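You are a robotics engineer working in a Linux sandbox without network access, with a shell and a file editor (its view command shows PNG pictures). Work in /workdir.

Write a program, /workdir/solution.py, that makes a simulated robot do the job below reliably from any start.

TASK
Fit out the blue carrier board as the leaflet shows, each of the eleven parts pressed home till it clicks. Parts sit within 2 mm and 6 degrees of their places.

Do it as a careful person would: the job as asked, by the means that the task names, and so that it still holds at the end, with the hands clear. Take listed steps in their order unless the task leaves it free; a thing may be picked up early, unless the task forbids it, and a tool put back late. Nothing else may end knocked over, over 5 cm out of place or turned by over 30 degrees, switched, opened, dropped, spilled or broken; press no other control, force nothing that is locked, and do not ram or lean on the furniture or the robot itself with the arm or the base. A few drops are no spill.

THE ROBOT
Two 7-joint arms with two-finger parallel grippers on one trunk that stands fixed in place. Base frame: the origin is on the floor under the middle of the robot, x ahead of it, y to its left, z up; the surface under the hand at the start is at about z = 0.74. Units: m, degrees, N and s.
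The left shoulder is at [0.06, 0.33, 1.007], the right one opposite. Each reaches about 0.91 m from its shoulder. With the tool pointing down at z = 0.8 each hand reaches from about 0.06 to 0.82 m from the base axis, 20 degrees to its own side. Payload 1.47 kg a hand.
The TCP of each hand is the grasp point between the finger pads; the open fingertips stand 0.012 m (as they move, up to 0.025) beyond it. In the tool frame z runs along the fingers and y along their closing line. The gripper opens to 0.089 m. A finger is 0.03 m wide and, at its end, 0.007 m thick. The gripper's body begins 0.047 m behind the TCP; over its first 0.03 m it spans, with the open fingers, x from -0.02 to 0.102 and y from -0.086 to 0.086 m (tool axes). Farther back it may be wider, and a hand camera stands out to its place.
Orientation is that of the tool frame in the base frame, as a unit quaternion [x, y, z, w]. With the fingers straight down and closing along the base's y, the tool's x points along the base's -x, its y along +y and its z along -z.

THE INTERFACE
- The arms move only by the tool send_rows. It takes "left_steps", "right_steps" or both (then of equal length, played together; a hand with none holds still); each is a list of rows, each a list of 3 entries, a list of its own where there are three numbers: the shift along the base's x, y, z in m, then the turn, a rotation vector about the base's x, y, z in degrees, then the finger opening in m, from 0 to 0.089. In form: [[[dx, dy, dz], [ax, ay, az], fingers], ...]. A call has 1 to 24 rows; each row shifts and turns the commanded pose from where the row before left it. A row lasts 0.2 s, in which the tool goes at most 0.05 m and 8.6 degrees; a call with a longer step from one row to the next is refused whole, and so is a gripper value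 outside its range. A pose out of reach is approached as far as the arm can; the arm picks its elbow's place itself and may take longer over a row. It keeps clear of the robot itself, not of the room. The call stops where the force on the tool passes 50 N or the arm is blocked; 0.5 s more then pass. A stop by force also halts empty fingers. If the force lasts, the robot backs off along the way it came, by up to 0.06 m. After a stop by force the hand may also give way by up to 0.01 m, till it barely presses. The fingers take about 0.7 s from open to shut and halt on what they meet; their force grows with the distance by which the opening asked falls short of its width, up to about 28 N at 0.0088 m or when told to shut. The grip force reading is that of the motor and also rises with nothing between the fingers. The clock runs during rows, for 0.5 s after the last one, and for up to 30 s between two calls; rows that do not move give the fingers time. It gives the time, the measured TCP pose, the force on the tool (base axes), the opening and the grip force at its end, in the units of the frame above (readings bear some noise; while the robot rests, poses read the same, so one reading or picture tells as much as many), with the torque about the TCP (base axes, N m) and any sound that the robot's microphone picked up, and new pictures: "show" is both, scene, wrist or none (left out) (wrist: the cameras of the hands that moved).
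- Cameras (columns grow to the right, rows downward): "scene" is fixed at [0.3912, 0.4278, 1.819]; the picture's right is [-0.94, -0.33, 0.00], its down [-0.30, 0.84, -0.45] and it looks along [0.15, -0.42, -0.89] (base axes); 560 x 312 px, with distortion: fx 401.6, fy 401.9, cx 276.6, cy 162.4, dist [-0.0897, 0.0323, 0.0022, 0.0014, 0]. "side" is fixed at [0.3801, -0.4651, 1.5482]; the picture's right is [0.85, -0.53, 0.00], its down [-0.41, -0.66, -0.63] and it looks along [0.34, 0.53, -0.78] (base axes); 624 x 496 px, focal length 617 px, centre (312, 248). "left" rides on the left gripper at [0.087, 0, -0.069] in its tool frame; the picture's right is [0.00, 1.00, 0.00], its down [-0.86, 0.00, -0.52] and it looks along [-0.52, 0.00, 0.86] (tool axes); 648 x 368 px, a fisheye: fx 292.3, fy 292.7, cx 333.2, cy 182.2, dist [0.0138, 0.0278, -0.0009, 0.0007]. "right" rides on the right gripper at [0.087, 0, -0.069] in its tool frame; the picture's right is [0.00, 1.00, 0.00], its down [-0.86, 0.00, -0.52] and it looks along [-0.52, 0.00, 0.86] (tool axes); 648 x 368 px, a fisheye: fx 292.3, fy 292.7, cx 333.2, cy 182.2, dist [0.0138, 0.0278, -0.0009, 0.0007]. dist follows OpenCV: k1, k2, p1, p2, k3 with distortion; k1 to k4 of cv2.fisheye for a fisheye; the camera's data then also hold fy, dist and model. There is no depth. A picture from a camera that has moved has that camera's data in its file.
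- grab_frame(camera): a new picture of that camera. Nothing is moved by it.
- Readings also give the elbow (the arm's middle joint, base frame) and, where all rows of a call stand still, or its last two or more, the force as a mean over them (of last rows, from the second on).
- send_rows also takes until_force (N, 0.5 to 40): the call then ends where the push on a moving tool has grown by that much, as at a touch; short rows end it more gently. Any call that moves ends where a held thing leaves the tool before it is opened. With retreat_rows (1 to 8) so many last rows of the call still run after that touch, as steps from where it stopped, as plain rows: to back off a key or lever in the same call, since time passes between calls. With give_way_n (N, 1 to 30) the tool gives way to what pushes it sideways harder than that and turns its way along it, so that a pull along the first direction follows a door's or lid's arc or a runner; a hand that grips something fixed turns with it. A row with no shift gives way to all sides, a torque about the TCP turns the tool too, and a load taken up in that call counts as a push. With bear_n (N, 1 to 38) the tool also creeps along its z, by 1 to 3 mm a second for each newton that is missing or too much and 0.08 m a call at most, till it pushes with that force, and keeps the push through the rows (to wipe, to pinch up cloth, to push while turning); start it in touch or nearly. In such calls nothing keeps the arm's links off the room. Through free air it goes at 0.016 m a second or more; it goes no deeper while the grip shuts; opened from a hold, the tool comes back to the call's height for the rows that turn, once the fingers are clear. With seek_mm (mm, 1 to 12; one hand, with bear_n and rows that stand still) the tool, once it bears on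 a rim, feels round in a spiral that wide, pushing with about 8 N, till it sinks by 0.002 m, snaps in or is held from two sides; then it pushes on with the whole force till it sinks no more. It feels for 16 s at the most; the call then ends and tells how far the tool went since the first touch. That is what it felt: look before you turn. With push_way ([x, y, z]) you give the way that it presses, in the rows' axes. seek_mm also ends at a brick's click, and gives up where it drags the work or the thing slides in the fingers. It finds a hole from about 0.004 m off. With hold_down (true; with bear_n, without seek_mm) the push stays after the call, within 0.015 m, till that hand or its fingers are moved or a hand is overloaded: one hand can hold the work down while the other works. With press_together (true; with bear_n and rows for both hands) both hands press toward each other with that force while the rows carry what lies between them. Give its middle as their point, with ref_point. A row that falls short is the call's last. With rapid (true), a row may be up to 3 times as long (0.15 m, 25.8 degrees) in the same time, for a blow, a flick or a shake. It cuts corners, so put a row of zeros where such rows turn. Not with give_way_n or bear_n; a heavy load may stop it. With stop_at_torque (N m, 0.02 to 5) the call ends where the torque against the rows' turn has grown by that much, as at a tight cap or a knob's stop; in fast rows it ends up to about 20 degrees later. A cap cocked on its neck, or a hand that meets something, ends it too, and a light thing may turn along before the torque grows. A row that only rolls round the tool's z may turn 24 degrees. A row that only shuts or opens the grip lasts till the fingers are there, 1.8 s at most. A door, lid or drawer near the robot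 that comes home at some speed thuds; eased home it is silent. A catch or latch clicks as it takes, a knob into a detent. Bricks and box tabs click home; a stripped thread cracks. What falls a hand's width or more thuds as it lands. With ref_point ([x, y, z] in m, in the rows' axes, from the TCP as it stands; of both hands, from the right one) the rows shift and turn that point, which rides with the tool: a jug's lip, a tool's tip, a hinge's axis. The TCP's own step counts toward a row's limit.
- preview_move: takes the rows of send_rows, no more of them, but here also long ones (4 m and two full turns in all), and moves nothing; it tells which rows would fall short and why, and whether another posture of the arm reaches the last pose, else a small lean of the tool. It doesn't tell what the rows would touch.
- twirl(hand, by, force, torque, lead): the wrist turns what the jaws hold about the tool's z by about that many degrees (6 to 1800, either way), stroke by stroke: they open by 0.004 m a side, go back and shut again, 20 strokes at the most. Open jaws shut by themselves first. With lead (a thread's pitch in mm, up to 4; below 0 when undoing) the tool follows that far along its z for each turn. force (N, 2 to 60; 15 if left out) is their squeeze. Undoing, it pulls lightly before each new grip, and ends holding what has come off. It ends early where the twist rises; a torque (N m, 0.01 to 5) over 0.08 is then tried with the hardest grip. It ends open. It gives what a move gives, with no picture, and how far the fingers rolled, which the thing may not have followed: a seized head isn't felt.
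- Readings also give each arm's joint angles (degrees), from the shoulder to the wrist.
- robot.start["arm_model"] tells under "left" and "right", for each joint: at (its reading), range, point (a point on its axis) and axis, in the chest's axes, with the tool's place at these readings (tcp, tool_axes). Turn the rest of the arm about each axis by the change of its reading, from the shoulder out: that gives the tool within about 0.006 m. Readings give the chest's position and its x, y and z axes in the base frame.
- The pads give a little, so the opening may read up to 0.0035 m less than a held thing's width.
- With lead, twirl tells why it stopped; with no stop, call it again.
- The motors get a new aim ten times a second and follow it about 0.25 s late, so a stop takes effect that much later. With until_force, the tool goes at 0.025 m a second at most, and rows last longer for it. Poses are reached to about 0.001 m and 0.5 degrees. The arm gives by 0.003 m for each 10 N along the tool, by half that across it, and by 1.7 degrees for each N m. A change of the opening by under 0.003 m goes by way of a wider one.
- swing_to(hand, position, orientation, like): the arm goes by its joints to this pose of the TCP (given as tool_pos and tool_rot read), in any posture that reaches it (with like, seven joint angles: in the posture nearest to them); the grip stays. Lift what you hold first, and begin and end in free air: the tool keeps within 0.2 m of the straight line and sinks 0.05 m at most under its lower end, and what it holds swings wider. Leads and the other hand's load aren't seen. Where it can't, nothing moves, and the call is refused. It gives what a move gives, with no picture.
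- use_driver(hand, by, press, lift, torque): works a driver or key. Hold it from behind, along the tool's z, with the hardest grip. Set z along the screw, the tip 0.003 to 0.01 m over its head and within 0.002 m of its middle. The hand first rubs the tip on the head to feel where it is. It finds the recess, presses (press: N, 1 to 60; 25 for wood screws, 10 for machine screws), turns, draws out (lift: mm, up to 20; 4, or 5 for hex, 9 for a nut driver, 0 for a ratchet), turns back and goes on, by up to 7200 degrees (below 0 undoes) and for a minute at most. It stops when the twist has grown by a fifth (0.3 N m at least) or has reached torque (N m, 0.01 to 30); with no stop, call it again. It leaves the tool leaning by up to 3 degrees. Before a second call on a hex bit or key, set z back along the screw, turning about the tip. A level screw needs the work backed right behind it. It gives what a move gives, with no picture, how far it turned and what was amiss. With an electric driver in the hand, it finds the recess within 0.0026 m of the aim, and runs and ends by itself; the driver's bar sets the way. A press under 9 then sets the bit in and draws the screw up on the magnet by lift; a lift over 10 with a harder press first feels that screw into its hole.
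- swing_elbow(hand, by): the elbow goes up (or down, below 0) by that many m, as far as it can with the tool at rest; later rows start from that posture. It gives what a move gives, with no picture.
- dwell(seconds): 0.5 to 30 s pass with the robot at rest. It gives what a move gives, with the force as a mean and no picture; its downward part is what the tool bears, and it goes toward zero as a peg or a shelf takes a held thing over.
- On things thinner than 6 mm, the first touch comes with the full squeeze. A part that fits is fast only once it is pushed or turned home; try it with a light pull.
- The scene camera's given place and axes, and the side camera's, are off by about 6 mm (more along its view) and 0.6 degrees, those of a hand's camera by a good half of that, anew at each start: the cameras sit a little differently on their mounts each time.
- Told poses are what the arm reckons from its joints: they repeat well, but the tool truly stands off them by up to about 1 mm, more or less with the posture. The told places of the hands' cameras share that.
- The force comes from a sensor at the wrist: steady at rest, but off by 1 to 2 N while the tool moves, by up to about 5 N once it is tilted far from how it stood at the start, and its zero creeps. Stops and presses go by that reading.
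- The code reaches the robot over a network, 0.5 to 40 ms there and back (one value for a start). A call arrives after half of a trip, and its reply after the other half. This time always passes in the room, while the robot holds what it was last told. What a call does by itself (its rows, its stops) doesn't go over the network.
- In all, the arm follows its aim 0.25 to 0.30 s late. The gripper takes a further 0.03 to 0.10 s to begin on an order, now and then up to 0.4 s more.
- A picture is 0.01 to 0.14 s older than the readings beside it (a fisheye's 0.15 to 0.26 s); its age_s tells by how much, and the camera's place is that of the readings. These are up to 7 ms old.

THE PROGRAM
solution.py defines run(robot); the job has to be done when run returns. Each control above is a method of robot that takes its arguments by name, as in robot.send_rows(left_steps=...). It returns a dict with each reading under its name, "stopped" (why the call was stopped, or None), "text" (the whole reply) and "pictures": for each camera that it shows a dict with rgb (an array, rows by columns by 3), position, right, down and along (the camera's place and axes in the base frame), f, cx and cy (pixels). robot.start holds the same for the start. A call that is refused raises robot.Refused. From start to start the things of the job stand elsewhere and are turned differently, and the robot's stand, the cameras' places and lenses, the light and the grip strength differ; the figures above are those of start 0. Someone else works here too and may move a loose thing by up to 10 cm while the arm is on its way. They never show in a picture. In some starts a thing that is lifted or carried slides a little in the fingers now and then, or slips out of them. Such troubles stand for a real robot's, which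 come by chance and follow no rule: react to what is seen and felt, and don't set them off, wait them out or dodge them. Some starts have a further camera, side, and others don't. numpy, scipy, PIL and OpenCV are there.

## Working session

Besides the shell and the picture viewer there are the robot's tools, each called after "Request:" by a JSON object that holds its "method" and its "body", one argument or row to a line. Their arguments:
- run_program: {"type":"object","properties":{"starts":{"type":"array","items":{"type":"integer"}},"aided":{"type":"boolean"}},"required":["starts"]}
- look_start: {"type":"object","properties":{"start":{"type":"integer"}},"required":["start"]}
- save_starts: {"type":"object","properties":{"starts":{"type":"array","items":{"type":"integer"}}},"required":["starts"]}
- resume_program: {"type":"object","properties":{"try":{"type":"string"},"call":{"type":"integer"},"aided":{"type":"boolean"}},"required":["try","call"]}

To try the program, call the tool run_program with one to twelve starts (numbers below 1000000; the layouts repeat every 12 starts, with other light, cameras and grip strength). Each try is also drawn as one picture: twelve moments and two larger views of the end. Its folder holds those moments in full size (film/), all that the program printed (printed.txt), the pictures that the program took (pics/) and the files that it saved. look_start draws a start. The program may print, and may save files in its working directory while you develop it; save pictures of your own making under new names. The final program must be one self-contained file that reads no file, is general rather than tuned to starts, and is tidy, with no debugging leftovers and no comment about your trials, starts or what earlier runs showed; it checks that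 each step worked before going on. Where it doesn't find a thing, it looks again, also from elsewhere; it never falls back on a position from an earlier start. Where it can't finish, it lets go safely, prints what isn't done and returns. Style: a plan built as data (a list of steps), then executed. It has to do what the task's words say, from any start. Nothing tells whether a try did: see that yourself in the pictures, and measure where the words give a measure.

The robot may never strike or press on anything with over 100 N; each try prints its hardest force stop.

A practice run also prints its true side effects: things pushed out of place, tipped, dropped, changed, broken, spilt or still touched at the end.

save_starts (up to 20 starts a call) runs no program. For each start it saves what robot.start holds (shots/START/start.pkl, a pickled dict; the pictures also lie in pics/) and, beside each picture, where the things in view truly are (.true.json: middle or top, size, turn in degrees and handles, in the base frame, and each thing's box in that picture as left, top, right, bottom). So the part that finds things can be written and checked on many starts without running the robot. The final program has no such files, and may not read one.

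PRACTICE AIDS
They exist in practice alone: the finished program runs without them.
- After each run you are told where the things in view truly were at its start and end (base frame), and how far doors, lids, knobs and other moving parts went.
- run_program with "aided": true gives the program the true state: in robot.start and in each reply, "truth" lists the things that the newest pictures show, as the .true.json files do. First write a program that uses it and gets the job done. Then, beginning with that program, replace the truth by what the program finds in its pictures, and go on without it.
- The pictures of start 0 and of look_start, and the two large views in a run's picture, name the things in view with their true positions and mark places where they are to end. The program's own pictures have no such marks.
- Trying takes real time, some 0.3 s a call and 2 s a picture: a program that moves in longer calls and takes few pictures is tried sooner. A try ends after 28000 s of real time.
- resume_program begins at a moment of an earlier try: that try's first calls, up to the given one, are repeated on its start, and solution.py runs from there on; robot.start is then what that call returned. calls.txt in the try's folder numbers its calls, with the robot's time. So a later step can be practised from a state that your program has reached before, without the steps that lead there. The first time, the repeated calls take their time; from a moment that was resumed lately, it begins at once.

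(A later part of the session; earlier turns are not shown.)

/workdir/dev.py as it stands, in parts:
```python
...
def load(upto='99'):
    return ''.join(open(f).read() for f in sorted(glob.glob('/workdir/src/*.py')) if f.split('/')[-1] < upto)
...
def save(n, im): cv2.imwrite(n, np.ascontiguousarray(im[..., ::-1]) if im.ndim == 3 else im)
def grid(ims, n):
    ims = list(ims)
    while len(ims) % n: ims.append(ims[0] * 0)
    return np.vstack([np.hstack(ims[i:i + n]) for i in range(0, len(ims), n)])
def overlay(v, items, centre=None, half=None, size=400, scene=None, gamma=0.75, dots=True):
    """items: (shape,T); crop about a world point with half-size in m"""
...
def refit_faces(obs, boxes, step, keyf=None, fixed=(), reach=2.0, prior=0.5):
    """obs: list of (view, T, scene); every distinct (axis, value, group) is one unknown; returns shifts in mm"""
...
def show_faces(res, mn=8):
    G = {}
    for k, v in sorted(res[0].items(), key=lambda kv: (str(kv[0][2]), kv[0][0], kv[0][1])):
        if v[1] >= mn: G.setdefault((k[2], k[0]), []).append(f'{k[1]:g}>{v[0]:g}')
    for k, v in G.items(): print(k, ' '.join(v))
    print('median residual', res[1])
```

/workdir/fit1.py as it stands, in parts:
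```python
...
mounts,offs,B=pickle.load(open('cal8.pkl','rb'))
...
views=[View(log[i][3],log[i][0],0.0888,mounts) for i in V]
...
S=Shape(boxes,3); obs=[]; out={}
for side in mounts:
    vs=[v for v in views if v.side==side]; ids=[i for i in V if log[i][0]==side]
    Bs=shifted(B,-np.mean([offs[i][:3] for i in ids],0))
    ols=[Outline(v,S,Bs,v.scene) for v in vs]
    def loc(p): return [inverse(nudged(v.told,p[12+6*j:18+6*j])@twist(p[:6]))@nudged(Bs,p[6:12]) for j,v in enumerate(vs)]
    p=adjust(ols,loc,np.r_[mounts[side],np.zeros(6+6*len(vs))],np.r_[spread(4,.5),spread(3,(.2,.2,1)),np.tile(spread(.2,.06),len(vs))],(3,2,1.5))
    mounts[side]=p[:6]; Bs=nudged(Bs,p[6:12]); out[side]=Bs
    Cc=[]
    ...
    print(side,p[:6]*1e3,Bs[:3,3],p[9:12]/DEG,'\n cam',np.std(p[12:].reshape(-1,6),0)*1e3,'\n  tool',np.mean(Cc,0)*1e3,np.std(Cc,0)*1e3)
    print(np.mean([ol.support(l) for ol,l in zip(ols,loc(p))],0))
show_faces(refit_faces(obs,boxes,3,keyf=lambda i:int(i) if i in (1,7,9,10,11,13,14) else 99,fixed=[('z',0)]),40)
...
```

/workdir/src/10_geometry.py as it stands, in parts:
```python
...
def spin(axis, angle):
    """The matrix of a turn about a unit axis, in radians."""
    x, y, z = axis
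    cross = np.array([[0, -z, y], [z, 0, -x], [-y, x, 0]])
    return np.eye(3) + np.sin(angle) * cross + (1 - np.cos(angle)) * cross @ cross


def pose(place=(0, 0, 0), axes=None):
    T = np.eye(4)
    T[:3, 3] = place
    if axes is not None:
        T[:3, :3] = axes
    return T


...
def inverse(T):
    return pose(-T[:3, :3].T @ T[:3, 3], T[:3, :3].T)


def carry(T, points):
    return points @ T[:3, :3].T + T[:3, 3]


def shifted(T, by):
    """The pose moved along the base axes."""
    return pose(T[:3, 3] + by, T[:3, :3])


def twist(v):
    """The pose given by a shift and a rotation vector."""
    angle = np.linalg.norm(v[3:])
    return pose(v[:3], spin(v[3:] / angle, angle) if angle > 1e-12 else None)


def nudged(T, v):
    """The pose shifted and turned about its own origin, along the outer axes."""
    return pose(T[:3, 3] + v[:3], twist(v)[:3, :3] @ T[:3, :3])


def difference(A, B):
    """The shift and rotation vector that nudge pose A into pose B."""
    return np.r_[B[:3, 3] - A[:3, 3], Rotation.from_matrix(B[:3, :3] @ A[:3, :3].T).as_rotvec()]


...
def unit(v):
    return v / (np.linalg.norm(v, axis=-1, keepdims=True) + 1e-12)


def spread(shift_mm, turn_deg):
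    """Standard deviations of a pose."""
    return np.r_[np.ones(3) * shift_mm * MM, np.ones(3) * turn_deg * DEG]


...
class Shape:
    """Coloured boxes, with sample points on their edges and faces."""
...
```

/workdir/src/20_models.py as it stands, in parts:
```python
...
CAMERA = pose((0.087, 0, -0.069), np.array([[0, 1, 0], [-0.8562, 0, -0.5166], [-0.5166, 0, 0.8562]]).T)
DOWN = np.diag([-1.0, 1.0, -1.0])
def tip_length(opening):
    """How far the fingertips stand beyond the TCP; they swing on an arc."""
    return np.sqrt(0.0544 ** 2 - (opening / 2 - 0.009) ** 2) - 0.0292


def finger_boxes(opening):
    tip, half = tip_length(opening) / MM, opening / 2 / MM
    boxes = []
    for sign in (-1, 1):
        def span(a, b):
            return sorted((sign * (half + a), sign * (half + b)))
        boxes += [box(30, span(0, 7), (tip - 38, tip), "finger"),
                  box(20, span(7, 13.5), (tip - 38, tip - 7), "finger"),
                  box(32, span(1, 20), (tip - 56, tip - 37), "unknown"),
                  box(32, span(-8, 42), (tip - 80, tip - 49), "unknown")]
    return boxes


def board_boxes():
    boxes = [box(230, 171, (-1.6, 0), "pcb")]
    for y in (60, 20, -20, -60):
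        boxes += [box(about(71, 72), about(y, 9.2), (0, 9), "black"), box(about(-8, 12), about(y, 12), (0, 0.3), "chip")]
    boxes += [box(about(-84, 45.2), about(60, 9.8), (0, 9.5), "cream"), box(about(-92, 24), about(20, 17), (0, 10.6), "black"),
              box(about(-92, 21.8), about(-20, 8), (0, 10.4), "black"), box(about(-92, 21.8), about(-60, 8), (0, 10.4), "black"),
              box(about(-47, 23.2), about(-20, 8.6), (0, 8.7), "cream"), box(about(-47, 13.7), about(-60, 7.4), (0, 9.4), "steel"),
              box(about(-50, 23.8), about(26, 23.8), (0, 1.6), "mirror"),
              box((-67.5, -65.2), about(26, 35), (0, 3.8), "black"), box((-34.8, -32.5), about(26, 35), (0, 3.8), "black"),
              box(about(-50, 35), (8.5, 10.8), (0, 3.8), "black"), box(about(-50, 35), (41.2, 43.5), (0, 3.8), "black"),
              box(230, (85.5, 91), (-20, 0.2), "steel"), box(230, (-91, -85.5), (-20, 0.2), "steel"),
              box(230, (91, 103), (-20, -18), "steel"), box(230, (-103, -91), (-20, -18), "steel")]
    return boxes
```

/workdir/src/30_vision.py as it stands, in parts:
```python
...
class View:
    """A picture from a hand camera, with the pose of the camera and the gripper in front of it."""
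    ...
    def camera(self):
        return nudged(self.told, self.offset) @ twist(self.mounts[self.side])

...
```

```bash
cd /workdir; sed -i 's/about(71, 72), about(y, 9.2)/about(70, 72), about(y, 9.4)/; s/box(about(-8, 12), about(y, 12), (0, 0.3)/box(about(-8, 12.4), about(y, 12.4), (0, 0.05)/; s/box(230, 171/box(229, 171/; s/box(230, (/box(229, (/g; s/(0, 10.6)/(0, 10.3)/; s/(0, 10.4)/(0, 10.3)/g; s/(0, 8.7)/(0, 8.4)/; s/(0, 3.8)/(0, 3.5)/g; s/(0, 1.6)/(0, 1.5)/; s/85.5, 91)/85.5, 91.4)/; s/(-91, -85.5)/(-91.4, -85.5)/' src/20_models.py
python3 - <<'EOF'
s=open('fit1.py').read()
s=s.replace("ols=[Outline","Bs[2,3]=0.76-{'left':0.00013,'right':0.0005}[side]; mounts[side][:3]+=views[0].told[:3,:3].T@EZ*(Bs[2,3]-B[2,3]); ols=[Outline").replace("spread(3,(.2,.2,1))","spread((3,3,.01),(.2,.2,1))")
s=s.replace("    print(np.mean([ol.support","    #")
s+='''
for side in mounts:
    fo=[(v,v.camera@inverse(twist(mounts[side]))@inverse(CAMERA),[]) for v in views if v.side==side]
    print(side); show_faces(refit_faces(fo,finger_boxes(0.0888),1.5,reach=4,prior=1),30)
    F=Shape(finger_boxes(0.0888),1.5); ims=globals().get('ims',[])+[overlay(fo[1][0],[(F,fo[1][1])],carry(fo[1][1],np.array([0,s*0.05,0])),0.035,450,[],0.5) for s in (-1,1)]
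save('v/a.png',grid(ims,4))
'''
open('fit1.py','w').write(s)
EOF
python3 fit1.py
```

```text
left [ 1.1342  3.5322 -2.1706  2.5864 -4.335   2.8091] [ 0.5868 -0.0398  0.7599] [ 0.0983 -0.0281  0.0406] 
 cam [0.0564 0.071  0.0851 0.3722 0.3844 0.2634] 
  tool [-0.2898 -0.3159  0.1329  1.0427 -1.0837  1.5084] [0.261  0.2607 0.1194 0.6231 1.0584 0.8074]
right [-1.1666 -0.4151  4.9932 -4.0064  6.9191 -2.8137] [ 0.5875 -0.0382  0.7595] [ 0.1274 -0.064   0.032 ] 
 cam [0.0515 0.0776 0.0928 0.4236 0.4023 0.2627] 
  tool [ 0.3985  1.1298  0.5256  0.9494 -1.431   1.6877] [0.2363 0.2598 0.1698 0.8952 1.0708 0.7858]
('', 'z') -18>-18.22 0.05>-0.19 0.2>0.24 1.5>1.39 3.5>3.41 8.4>8.36 9>9.18 9.4>9.44 9.5>9.3 10.3>10.18
(1, 'x') 34>33.89 106>105.72
(1, 'y') 55.3>55.06 64.7>64.59
(10, 'x') -104>-103.92 -80>-79.86
(10, 'y') 11.5>11.42 28.5>28.58
(11, 'x') -102.9>-102.89 -81.1>-80.88
(11, 'y') -24>-24.02 -16>-15.95
(13, 'x') -58.6>-58.55 -35.4>-35.42
(13, 'y') -24.3>-24.31 -15.7>-15.62
(14, 'x') -53.85>-53.85 -40.15>-40.13
(14, 'y') -63.7>-63.68 -56.3>-56.17
(7, 'x') 34>33.88 106>105.94
(7, 'y') -64.7>-64.62 -55.3>-55.2
(9, 'x') -106.6>-106.53 -61.4>-61.29
(9, 'y') 55.1>54.99 64.9>64.95
(99, 'x') -114.5>-114.48 -102.9>-102.86 -81.1>-80.89 -67.5>-67.48 -65.2>-65.22 -61.9>-61.88 -38.1>-38.23 -34.8>-34.78 -32.5>-32.25 -14.2>-14.33 -1.8>-1.72 34>33.9 106>105.95 114.5>114.25
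(99, 'y') -103>-102.91 -91.4>-91.44 -85.5>-85.6 -66.2>-66.2 -64>-63.95 -56>-55.8 -53.8>-53.61 -26.2>-26.21 -24.7>-24.69 -15.3>-15.26 -13.8>-13.75 8.5>8.22 10.8>10.8 13.8>13.75 14.1>14.19 15.3>15.21 24.7>24.7 26.2>26.13 37.9>37.89 41.2>41.22 43.5>43.61 53.8>53.52 66.2>66.23 85.5>85.64 91.4>91.46 103>102.72
median residual 0.2571604956819216
left
('', 'x') -15>-14.23 10>9.49 15>15.01
('', 'y') -57.9>-57.27 -51.4>-52.27 -44.4>-44.52 44.4>44.38 51.4>52.14 57.9>57.23
('', 'z') -25.89>-25.52 12.11>11.79
median residual 0.1575018397776785
right
('', 'x') -15>-14 10>9.46 15>15.21
('', 'y') -57.9>-57.53 -51.4>-52.26 -44.4>-44.57 44.4>44.3 51.4>51.95 57.9>57.14
('', 'z') -25.89>-26.25 12.11>12.81
median residual 0.16155949199308928
```

View /workdir/v/a.png

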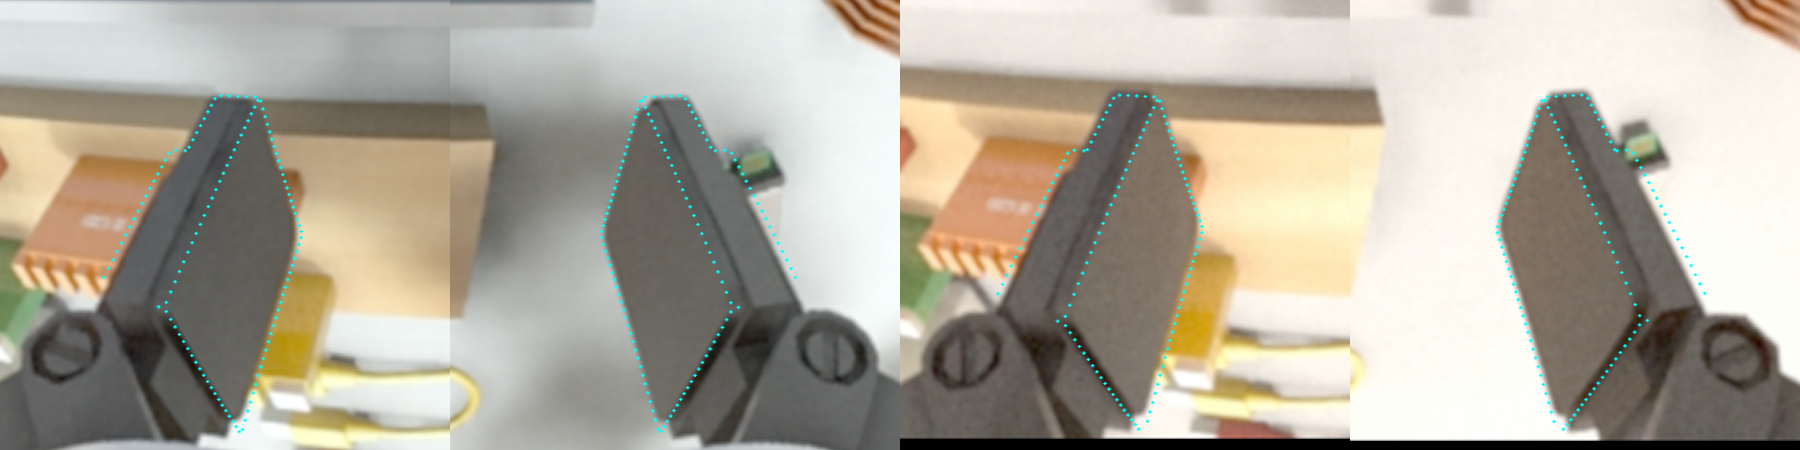

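```bash
cd /workdir
python3 - <<'EOF'
s=open('src/20_models.py').read()
s=s.replace('''box(30, span(0, 7), (tip - 38, tip), "finger"),
                  box(20, span(7, 13.5), (tip - 38, tip - 7), "finger"),''','''box(28.4, span(0, 1.5), (tip - 37.6, tip), "finger"),
                  box(30, span(1.5, 7.7), (tip - 38, tip), "finger"),
                  box(19, span(7.7, 12.8), (tip - 38, tip - 8), "finger"),''').replace("- 0.0292","- 0.029")
open('src/20_models.py','w').write(s)
EOF
cat > src/40_arm.py <<'EOF'
# ---------------------------------------------------------------- the arms

class Linkage:
    """Forward and closed-form inverse kinematics of one arm, whose joints turn about z and y in turn."""

    def __init__(self, start, side):
        model = start["arm_model"][side]
        self.limits = np.radians(model["range"])
        T, points, axes = pose(start["chest position"]), [], []
        for point, axis, angle in zip(np.array(model["point"]), unit(np.array(model["axis"])), np.radians(model["at"])):
            points.append(carry(T, point))
            axes.append(T[:3, :3] @ axis)
            T = T @ pose(point, spin(axis, -angle)) @ pose(-point)
        tool = T @ pose(model["tcp"], np.array(model["tool_axes"]).T)
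        self.signs = np.round(np.sum(axes, 1))
        self.shoulder, self.rest = points[0], np.round(tool[:3, :3])
        self.upper, self.fore, self.hand = (v * [1, 0, 1] for v in (
            points[3] - points[0], points[4] - points[3], tool[:3, 3] - points[4]))
        self.span = np.linalg.norm(self.upper) + np.linalg.norm(self.fore)

    def tool(self, joints):
        R, place = np.eye(3), self.shoulder
        for index, angle in enumerate(joints * self.signs):
            R = R @ spin(EY if index % 2 else EZ, angle)
            place = place + R @ {2: self.upper, 3: self.fore, 5: self.hand}.get(index, np.zeros(3))
        return pose(place, R @ self.rest)

    def postures(self, T, slack=0.006):
        """Joint angles that reach the pose with some slack, and how awkward each set is."""
        def turns(axes, *angles):
            return Rotation.from_euler(axes, np.column_stack(angles)).as_matrix()

        def pitch(v):
            return np.arctan2(v[..., 0], v[..., 2])

        roll = np.tile(np.arange(-168, 169, 3) * DEG, 2)
        flipped = np.arange(len(roll)) >= len(roll) // 2
        wrist_axes = T[:3, :3] @ self.rest.T @ turns("Z", -roll)
        reach = T[:3, 3] - wrist_axes @ self.hand - self.shoulder
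        length = np.linalg.norm(reach, axis=1)
        upper, fore = np.linalg.norm(self.upper), np.linalg.norm(self.fore)
        elbow = (np.arccos(((length ** 2 - upper ** 2 - fore ** 2) / (2 * upper * fore)).clip(-1, 1))
                 + pitch(self.upper) - pitch(self.fore))
        in_fore = turns("Y", -elbow) @ self.upper + self.fore
        in_wrist = np.einsum("nij,ni->nj", wrist_axes, reach)
        sine = -in_wrist[:, 1] / in_fore[:, 0]
        forearm = np.arcsin(sine.clip(-1, 1))
        forearm = np.where(flipped, np.copysign(np.pi, forearm) - forearm, forearm)
        wrist = np.arctan2(np.cos(forearm) * in_fore[:, 0], in_fore[:, 2]) - pitch(in_wrist)
        wrist = (wrist + np.pi) % (2 * np.pi) - np.pi
        R = wrist_axes @ turns("YZY", -wrist, -forearm, -elbow)
        first = np.column_stack([np.arctan2(R[:, 1, 2], R[:, 0, 2]), np.arccos(R[:, 2, 2].clip(-1, 1)),
                                 np.arctan2(R[:, 2, 1], -R[:, 2, 0])])
        back = np.abs(first[:, 2]) > np.pi / 2
        first[back] = first[back] * [1, -1, 1] - np.copysign(np.pi, first[back]) * [1, 0, 1]
        joints = np.column_stack([first, elbow, forearm, wrist, roll]) * self.signs
        room = np.minimum(joints - self.limits[:, 0], self.limits[:, 1] - joints).min(1)
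        good = (length < self.span - slack) & (np.abs(sine) < 1) & (room > 6 * DEG)
        awkward = (0.5 * first[:, 2] ** 2 + 0.3 * forearm ** 2 + 0.3 * (first[:, 0] - np.arctan2(reach[:, 1], reach[:, 0])) ** 2
                   + 5 * (0.45 - room).clip(0) + 20 * (0.03 - (R @ self.upper)[:, 2]).clip(0)
                   + 20 * (-0.12 - reach[:, 2]).clip(0) + 20 * (length - self.span + 0.03).clip(0))
        return joints[good], awkward[good]

    def posture(self, T, near):
        """The best joint angles for the pose and their cost, or None."""
        joints, awkward = self.postures(T)
        if not len(joints):
            return None
        cost = awkward + 0.15 * np.linalg.norm(joints - near, axis=1)
        return joints[cost.argmin()], cost.min()


def between(A, B, step=0.04, turn=8.0):
    """The poses after A on the straight way to B."""
    length, angle = gap(A, B)
    count = int(max(1, np.ceil(length / step), np.ceil(angle / turn)))
    return [nudged(A, difference(A, B) * k / count) for k in range(1, count + 1)]


class Arm:
    """One arm: what it reads, and its plain moves. Poses are in the board-registered frame."""

    def __init__(self, robot, side, mounts):
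        self.robot, self.side, self.mounts = robot, side, mounts
        self.sign = 1 if side == "left" else -1
        self.linkage = Linkage(robot.start, side)
        self.camera_bias, self.bias = np.zeros(6), np.zeros(6)
        self.grip = 0.089
        self.note(robot.start)

    def note(self, reply):
        self.reply = reply
        self.reading = pose(reply[f"{self.side}_tool_pos"], Rotation.from_quat(reply[f"{self.side}_tool_rot"]).as_matrix())
        self.opening = reply[f"{self.side}_grip_width"]
        self.force = np.array(reply[f"{self.side}_wrist_force"])
        self.joints = np.radians(reply[f"{self.side}_joint angles"])
        return reply

    @property
    def tool(self):
        return nudged(self.reading, self.bias)

    def send(self, rows, **options):
        """Plays rows of shift and turn; returns why they were stopped, if they were."""
        rows = [[v[:3].tolist(), (v[3:] / DEG).tolist(), float(self.grip)] for v in rows]
        for first in range(0, len(rows), 24):
            reply = self.note(self.robot.send_rows(**{f"{self.side}_steps": rows[first:first + 24]}, **options))
            if reply["stopped"]:
                return reply["stopped"]
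        return None

    def move(self, *goals, step=0.04, **options):
        path = [self.tool]
        for goal in goals:
            path += between(path[-1], goal, step)
        return self.send([difference(a, b) for a, b in zip(path, path[1:])], **options)

    def shift(self, by, step=0.04, **options):
        return self.move(shifted(self.tool, by), step=step, **options)

    def swing(self, goal, joints):
        goal = nudged(goal, -self.bias)
        return self.note(self.robot.swing_to(hand=self.side, position=goal[:3, 3].tolist(), like=(joints / DEG).tolist(),
                                             orientation=Rotation.from_matrix(goal[:3, :3]).as_quat().tolist()))["stopped"]

    def fingers(self, opening):
        self.grip = min(opening, 0.089)
        self.send([np.zeros(6)] * 2)

    def rest(self, seconds=0.5):
        self.note(self.robot.dwell(seconds=seconds))

    def look(self):
        self.rest()
        picture = self.robot.grab_frame(camera=self.side)["pictures"][self.side]
        view = View(picture, self.side, self.opening, self.mounts)
        view.offset, view.reading = self.camera_bias.copy(), self.reading
        return view


def aimed(place, yaw=0.0, lean=0.0, toward=EX):
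    """A tool pose pointing down, turned by yaw, with its tips leant by so many degrees toward a level direction."""
    return pose(place, spin(np.cross(toward, EZ), lean * DEG) @ spin(EZ, yaw * DEG) @ DOWN)


EOF
cat > dev_tail.py <<'EOF'


# ======================= development hooks
import pickle as _pickle
class Recorder:
    def __init__(s, robot):
        s._r = robot; s.start = robot.start; s.Refused = robot.Refused; s.n = 0
        s._f = open('calls.pkl', 'wb'); _pickle.dump(('start', {}, robot.start), s._f)
    def __getattr__(s, name):
        def call(**kw):
            try: out = getattr(s._r, name)(**kw)
            except s.Refused as e:
                _pickle.dump((name, kw, str(e)), s._f); print('REFUSED', name, e); raise
            s.n += 1
            _pickle.dump((name, kw, out), s._f); s._f.flush()
            extra = [l for l in out['text'].split('\n') if not l.startswith(('t:', 'left_', 'right_', 'chest', 'taken', 'left joints', 'right joints', '[{')) and l]
            if extra: print(f'   #{s.n} {name}:', ' | '.join(extra)[:330])
            return out
        return call
EOF
cat > build.sh <<'EOF'
#!/bin/bash
# build.sh [extra files]: src + extras -> solution.py
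cd /workdir; cat src/*.py "$@" > solution.py; python3 -m py_compile solution.py && wc -l solution.py
EOF
chmod +x build.sh
cat >> dev.py <<'EOF'
def calls(run):
    f = open(glob.glob(f'/workdir/runs/{run}*/calls.pkl')[0], 'rb'); out = []
    try:
        while True: out.append(pickle.load(f))
    except (EOFError, pickle.UnpicklingError): return out
def truth(s):
    T = {}
    for f in glob.glob(f'/workdir/shots/{s}/pics/*.true.json'):
        for t in json.load(open(f))['things']: T[t['name']] = t
    return T
EOF
cat > exp_survey.py <<'EOF'
BOARDS = {0:(0.627,0.004),1:(0.642,-0.04),2:(0.6,-0.01),3:(0.586,0.013),4:(0.59,0.072),5:(0.59,-0.09),6:(0.588,-0.045),7:(0.583,0.012),8:(0.587,-0.039),9:(0.59,-0.04),10:(0.592,-0.04),11:(0.594,-0.037)}
RED = {0:(0.761,0.15),1:(0.78,0.092),2:(0.729,0.15),3:(0.707,0.166),4:(0.72,0.197),5:(0.717,0.053),6:(0.717,0.11),7:(0.694,0.162),8:(0.717,0.103),9:(0.702,0.103),10:(0.709,0.095)}
SURVEY = [(-0.22, 0.13, 0, 0), (0.04, 0.14, 0, 5), (-0.02, 0.03, 90, 0), (0.14, 0.06, 180, 20), (-0.07, 0.19, 270, 0)]
def run(robot):
    robot = Recorder(robot)
    T = {t['name']: t for t in robot.start['truth']}
    lay = min(RED, key=lambda k: np.hypot(*(np.array(RED[k]) - T['red node module']['centre'][:2])))
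    B = np.array(BOARDS[lay])
    mounts = {'left': np.zeros(6), 'right': np.zeros(6)}
    arms = [Arm(robot, s, mounts) for s in ('left', 'right')]
    def go(a, G):
        r = a.linkage.posture(G, a.joints)
        if r is None: print('unreachable', a.side, G[:3, 3]); return False
        t = a.reply['t']; far = np.abs(r[0] - a.joints).max() > 110 * DEG
        a.swing(G, r[0]) if far else a.move(G)
        print(a.side, far, np.round(r[0] / DEG), np.round(a.joints / DEG), np.round(gap(a.tool, G), 4), round(a.reply['t'] - t, 1))
        return True
    go(arms[1], aimed((0.33, -0.36, 0.98), -90))
    for a in arms:
        go(a, aimed((0.45, a.sign * 0.10, 0.95))); a.look()
        for dx, dy, yaw, lean in SURVEY:
            G = aimed((0, 0, 0), a.sign * yaw, lean)
            G = shifted(G, np.r_[B + [dx, a.sign * dy], 0.945] - (G @ CAMERA)[:3, 3])
            if go(a, G): a.look()
        go(a, aimed((0.33, a.sign * 0.36, 0.98), a.sign * 180))
EOF
python3 - <<'EOF'
from dev import *
st=pickle.load(open('shots/0/start.pkl','rb'))
for side in ['left','right']:
    L=Linkage(st,side); q=np.radians(st[side+'_joint angles']); print(L.signs,L.tool(q)[:3,3],st[side+'_tool_pos'])
    t=time.time(); J,c=L.postures(L.tool(q)); print(len(J),time.time()-t,max(gap(L.tool(j),L.tool(q))[0] for j in J),L.posture(L.tool(q),q)[0]/DEG,q/DEG)
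EOF
./build.sh dev_tail.py exp_survey.py
```

```text
[-1.  1. -1.  1. -1.  1. -1.] [0.3456 0.6108 1.012 ] [0.3453, 0.611, 1.0115]
55 0.0016262531280517578 1.1281198993241301e-15 [-46.6346 -14.7835   1.8782 124.9006   0.5822  69.7974 135.    ] [-41.  -14.8  -3.2 124.9  -0.8  69.8 136.2]
[1. 1. 1. 1. 1. 1. 1.] [ 0.4218 -0.1908  1.0207] [0.4219, -0.1904, 1.0207]
60 0.0009915828704833984 6.736090074350496e-16 [  54.2582  -20.2389  -28.8082  125.7021  -10.068    72.4122 -150.    ] [  81.   -29.3  -49.4  124.9  -22.5   76.2 -138.9]
566 solution.py
```

Request:
{"method": "run_program", "body": {
  "starts": [1,2],
  "aided": true
}}

```text
start 1: the program ran to its end; ended at 49 s after 33 calls; force stops 0; side effects: none; picture: runs/006_start1/film.png
truly, at the start (base frame, m): red node module middle [0.78, 0.092, 0.77], turned -92.0 degrees; yellow node module middle [0.687, 0.138, 0.77], turned -92.0 degrees; green node module middle [0.781, 0.134, 0.77], turned -92.0 degrees; orange node module middle [0.685, 0.096, 0.77], turned -92.0 degrees; clock card middle [0.714, -0.185, 0.765], turned -92.0 degrees; purple radio stick middle [0.713, -0.227, 0.767], turned -92.0 degrees; power module middle [0.498, -0.09, 0.746], turned 5.0 degrees; grey relay middle [0.475, -0.001, 0.748], turned 140.0 degrees; red fuse middle [0.454, -0.221, 0.743], turned -2.0 degrees; blue fuse middle [0.548, -0.188, 0.743], turned -123.0 degrees; copper chip cooler middle [0.438, -0.117, 0.749], turned -58.0 degrees; green patch lead middle [0.579, 0.488, 0.743]; green patch plug middle [0.671, 0.509, 0.746], turned -90.0 degrees; blue patch lead middle [0.579, 0.402, 0.743]; green patch plug middle [0.671, 0.466, 0.746], turned -90.0 degrees; blue patch plug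 middle [0.671, 0.424, 0.746], turned -90.0 degrees
truly, at the end (base frame, m): red node module middle [0.78, 0.092, 0.77], turned -92.0 degrees; yellow node module middle [0.687, 0.138, 0.77], turned -92.0 degrees; green node module middle [0.781, 0.134, 0.77], turned -92.0 degrees; orange node module middle [0.685, 0.096, 0.77], turned -92.0 degrees; clock card middle [0.714, -0.185, 0.765], turned -92.0 degrees; purple radio stick middle [0.713, -0.227, 0.767], turned -92.0 degrees; power module middle [0.498, -0.09, 0.746], turned 5.0 degrees; grey relay middle [0.475, -0.001, 0.748], turned 140.0 degrees; red fuse middle [0.454, -0.221, 0.743], turned -2.0 degrees; blue fuse middle [0.548, -0.188, 0.743], turned -123.0 degrees; copper chip cooler middle [0.438, -0.117, 0.749], turned -58.0 degrees; yellow deck middle [0.577, -0.33, 0.757], turned -93.0 degrees; blue patch lead middle [0.579, 0.402, 0.743]; red patch lead middle [0.579, 0.317, 0.743]; green deck middle [0.577, -0.482, 0.757], turned -92.0 degrees; green patch lead middle [0.579, 0.488, 0.743]
right False [ -0. -41.  -5. 150.  -3.  72. -93.] [ 38. -52. -34. 148. -26.  79. -70.] [0.001  0.3032] 3.0
left True [  15.   -2.   15.  122.    1.   60. -150.] [  11.   -2.   20.  122.    1.   60. -150.] [0.0004 0.2292] 9.4
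left False [  20.   14.    9.  116.   -3.   51. -150.] [  15.   14.   13.  116.   -4.   51. -149.] [0.0011 0.1621] 1.1
unreachable left [0.77468268 0.1        0.88384512]
left False [ 25.  33.  -1.  86.   0.  61. -66.] [ 24.  33.  -0.  86.   0.  61. -66.] [0.0005 0.3624] 3.0
left False [30. 47. -5. 73. -8. 42. 33.] [ 42.  49. -22.  73.  10.  42.  23.] [0.0009 0.2675] 2.9
left False [ 29.  26.  -2.  98.   1.  56. 117.] [ 60.  31. -40.  98.  23.  59. 103.] [0.0008 0.3624] 3.0
left False [ -0. -41.  -5. 150.  -3.  72.  -3.] [ 49. -58. -41. 147. -34.  84.  29.] [0.0013 0.2807] 3.7
right False [  15.   -2.   16.  122.    1.   60. -150.] [  87.   -4.  -56.  122.   -4.   60. -147.] [0.0011 0.3438] 28.0
right False [ -10.    9.   30.  123.   -6.   49. -156.] [  77.   16.  -60.  123.   17.   51. -173.] [0.0004 0.3438] 1.2
unreachable right [ 0.77468268 -0.18        0.88384512]
right False [ 22.  28.  -6.  95.   3.  57. -75.] [ 63.  45. -62.  93.  42.  68. -98.] [2.000e-04 3.032e-01] 2.9
right True [27. 40. -8. 86. -3. 35. 24.] [27. 40. -8. 86. -3. 35. 24.] [0.0003 0.0359] 3.1
right False [ 27.  20.  -7. 107.   3.  53. 108.] [ 42.  21. -24. 107.  11.  54. 103.] [0.001  0.4132] 3.0
right False [ -0. -41.  -5. 150.  -3.  72.  -3.] [ 33. -49. -31. 149. -23.  77.  17.] [0.0011 0.2807] 2.9

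start 2: the program ran to its end; ended at 52 s after 39 calls; force stops 0; side effects: none; picture: runs/006_start2/film.png
truly, at the start (base frame, m): red node module middle [0.729, 0.15, 0.77], turned -91.0 degrees; yellow node module middle [0.634, 0.193, 0.77], turned -91.0 degrees; green node module middle [0.729, 0.192, 0.77], turned -91.0 degrees; orange node module middle [0.634, 0.151, 0.77], turned -91.0 degrees; clock card middle [0.654, -0.133, 0.765], turned -92.0 degrees; purple radio stick middle [0.653, -0.175, 0.767], turned -92.0 degrees; power module middle [0.435, 0.096, 0.746], turned 41.0 degrees; grey relay middle [0.405, -0.046, 0.748], turned -118.0 degrees; red fuse middle [0.501, -0.165, 0.743], turned 87.0 degrees; blue fuse middle [0.523, 0.115, 0.745], turned -90.0 degrees; copper chip cooler middle [0.743, -0.05, 0.749], turned 156.0 degrees; yellow patch lead middle [0.53, 0.283, 0.743]; red patch lead middle [0.529, 0.367, 0.743]; yellow deck middle [0.527, -0.28, 0.757], turned -93.0 degrees; yellow patch plug middle [0.621, 0.261, 0.746], turned -90.0 degrees; card holder middle [0.613, -0.153, 0.747], turned -92.0 degrees
truly, at the end (base frame, m): red node module middle [0.729, 0.15, 0.77], turned -91.0 degrees; yellow node module middle [0.634, 0.193, 0.77], turned -91.0 degrees; green node module middle [0.729, 0.192, 0.77], turned -91.0 degrees; orange node module middle [0.634, 0.151, 0.77], turned -91.0 degrees; clock card middle [0.654, -0.133, 0.765], turned -92.0 degrees; purple radio stick middle [0.653, -0.175, 0.767], turned -92.0 degrees; power module middle [0.435, 0.096, 0.746], turned 41.0 degrees; grey relay middle [0.405, -0.046, 0.748], turned -118.0 degrees; red fuse middle [0.501, -0.165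, 0.743], turned 87.0 degrees; blue fuse middle [0.523, 0.115, 0.745], turned -90.0 degrees; copper chip cooler middle [0.743, -0.05, 0.749], turned 156.0 degrees; red patch lead middle [0.529, 0.367, 0.743]; green deck middle [0.527, -0.432, 0.757], turned -92.0 degrees; yellow deck middle [0.527, -0.28, 0.757], turned -93.0 degrees; yellow patch lead middle [0.53, 0.283, 0.743]; blue patch lead middle [0.529, 0.452, 0.743]
right False [ -0. -41.  -5. 150.  -3.  72. -93.] [ 36. -51. -33. 149. -25.  78. -70.] [0.0011 0.3032] 3.0
left False [  15.   -2.   15.  122.    1.   60. -150.] [  40.   -2.   -9.  122.   -0.   60. -149.] [0.0009 0.1621] 4.4
left False [  31.    5.   -4.  127.    0.   48. -153.] [  37.    5.  -10.  127.    1.   48. -154.] [5.000e-04 5.251e-01] 1.1
left False [  -1.   54.   35.   58.  -32.   71. -150.] [  23.   50.  -11.   59.    7.   67. -166.] [0.0004 0.2658] 2.0
left False [ 21.  23.   2. 101.  -1.  55. -66.] [ 48.  26. -29. 101.  15.  56. -76.] [0.0005 0.4791] 3.0
left False [32. 37. -7. 92. -8. 34. 33.] [ 61.  46. -44.  90.  34.  39.   8.] [0.0007 0.2496] 3.0
left False [ 26.  16.   1. 112.  -0.  52. 117.] [ 86.  38. -70. 109.  41.  63.  90.] [0.0006 0.531 ] 3.1
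left False [ -0. -41.  -5. 150.  -3.  72.  -3.] [ 139.   47. -153.  149.   20.   76.  -27.] [0.0011 0.1146] 3.3
right False [  15.   -2.   15.  122.    1.   60. -150.] [  85.   -3.  -54.  122.   -3.   60. -147.] [0.0014 0.4725] 26.9
right False [  43.    3.  -18.  129.    1.   48. -156.] [  80.    6.  -55.  129.    6.   48. -160.] [0.0016 0.3624] 2.0
right False [  -6.   54.   39.   61.  -34.   71. -150.] [  31.   51.  -29.   61.   22.   68. -175.] [0.0016 0.2658] 2.0
right False [ 22.  22.  -1. 104.   0.  54. -69.] [ 64.  32. -51. 102.  29.  60. -87.] [0.0013 0.2807] 3.1
right True [32. 35. -9. 94. -6. 33. 30.] [32. 35. -8. 94. -6. 32. 30.] [0.0006 0.2319] 3.1
right False [ 28.  15.  -3. 114.   1.  51. 114.] [ 46.  16. -23. 114.   8.  52. 109.] [0.0012 0.2686] 3.0
right True [ -0. -41.  -5. 150.  -3.  72.  -3.] [ -0. -41.  -5. 150.  -3.  72.  -3.] [0.0005 0.1146] 3.0
```

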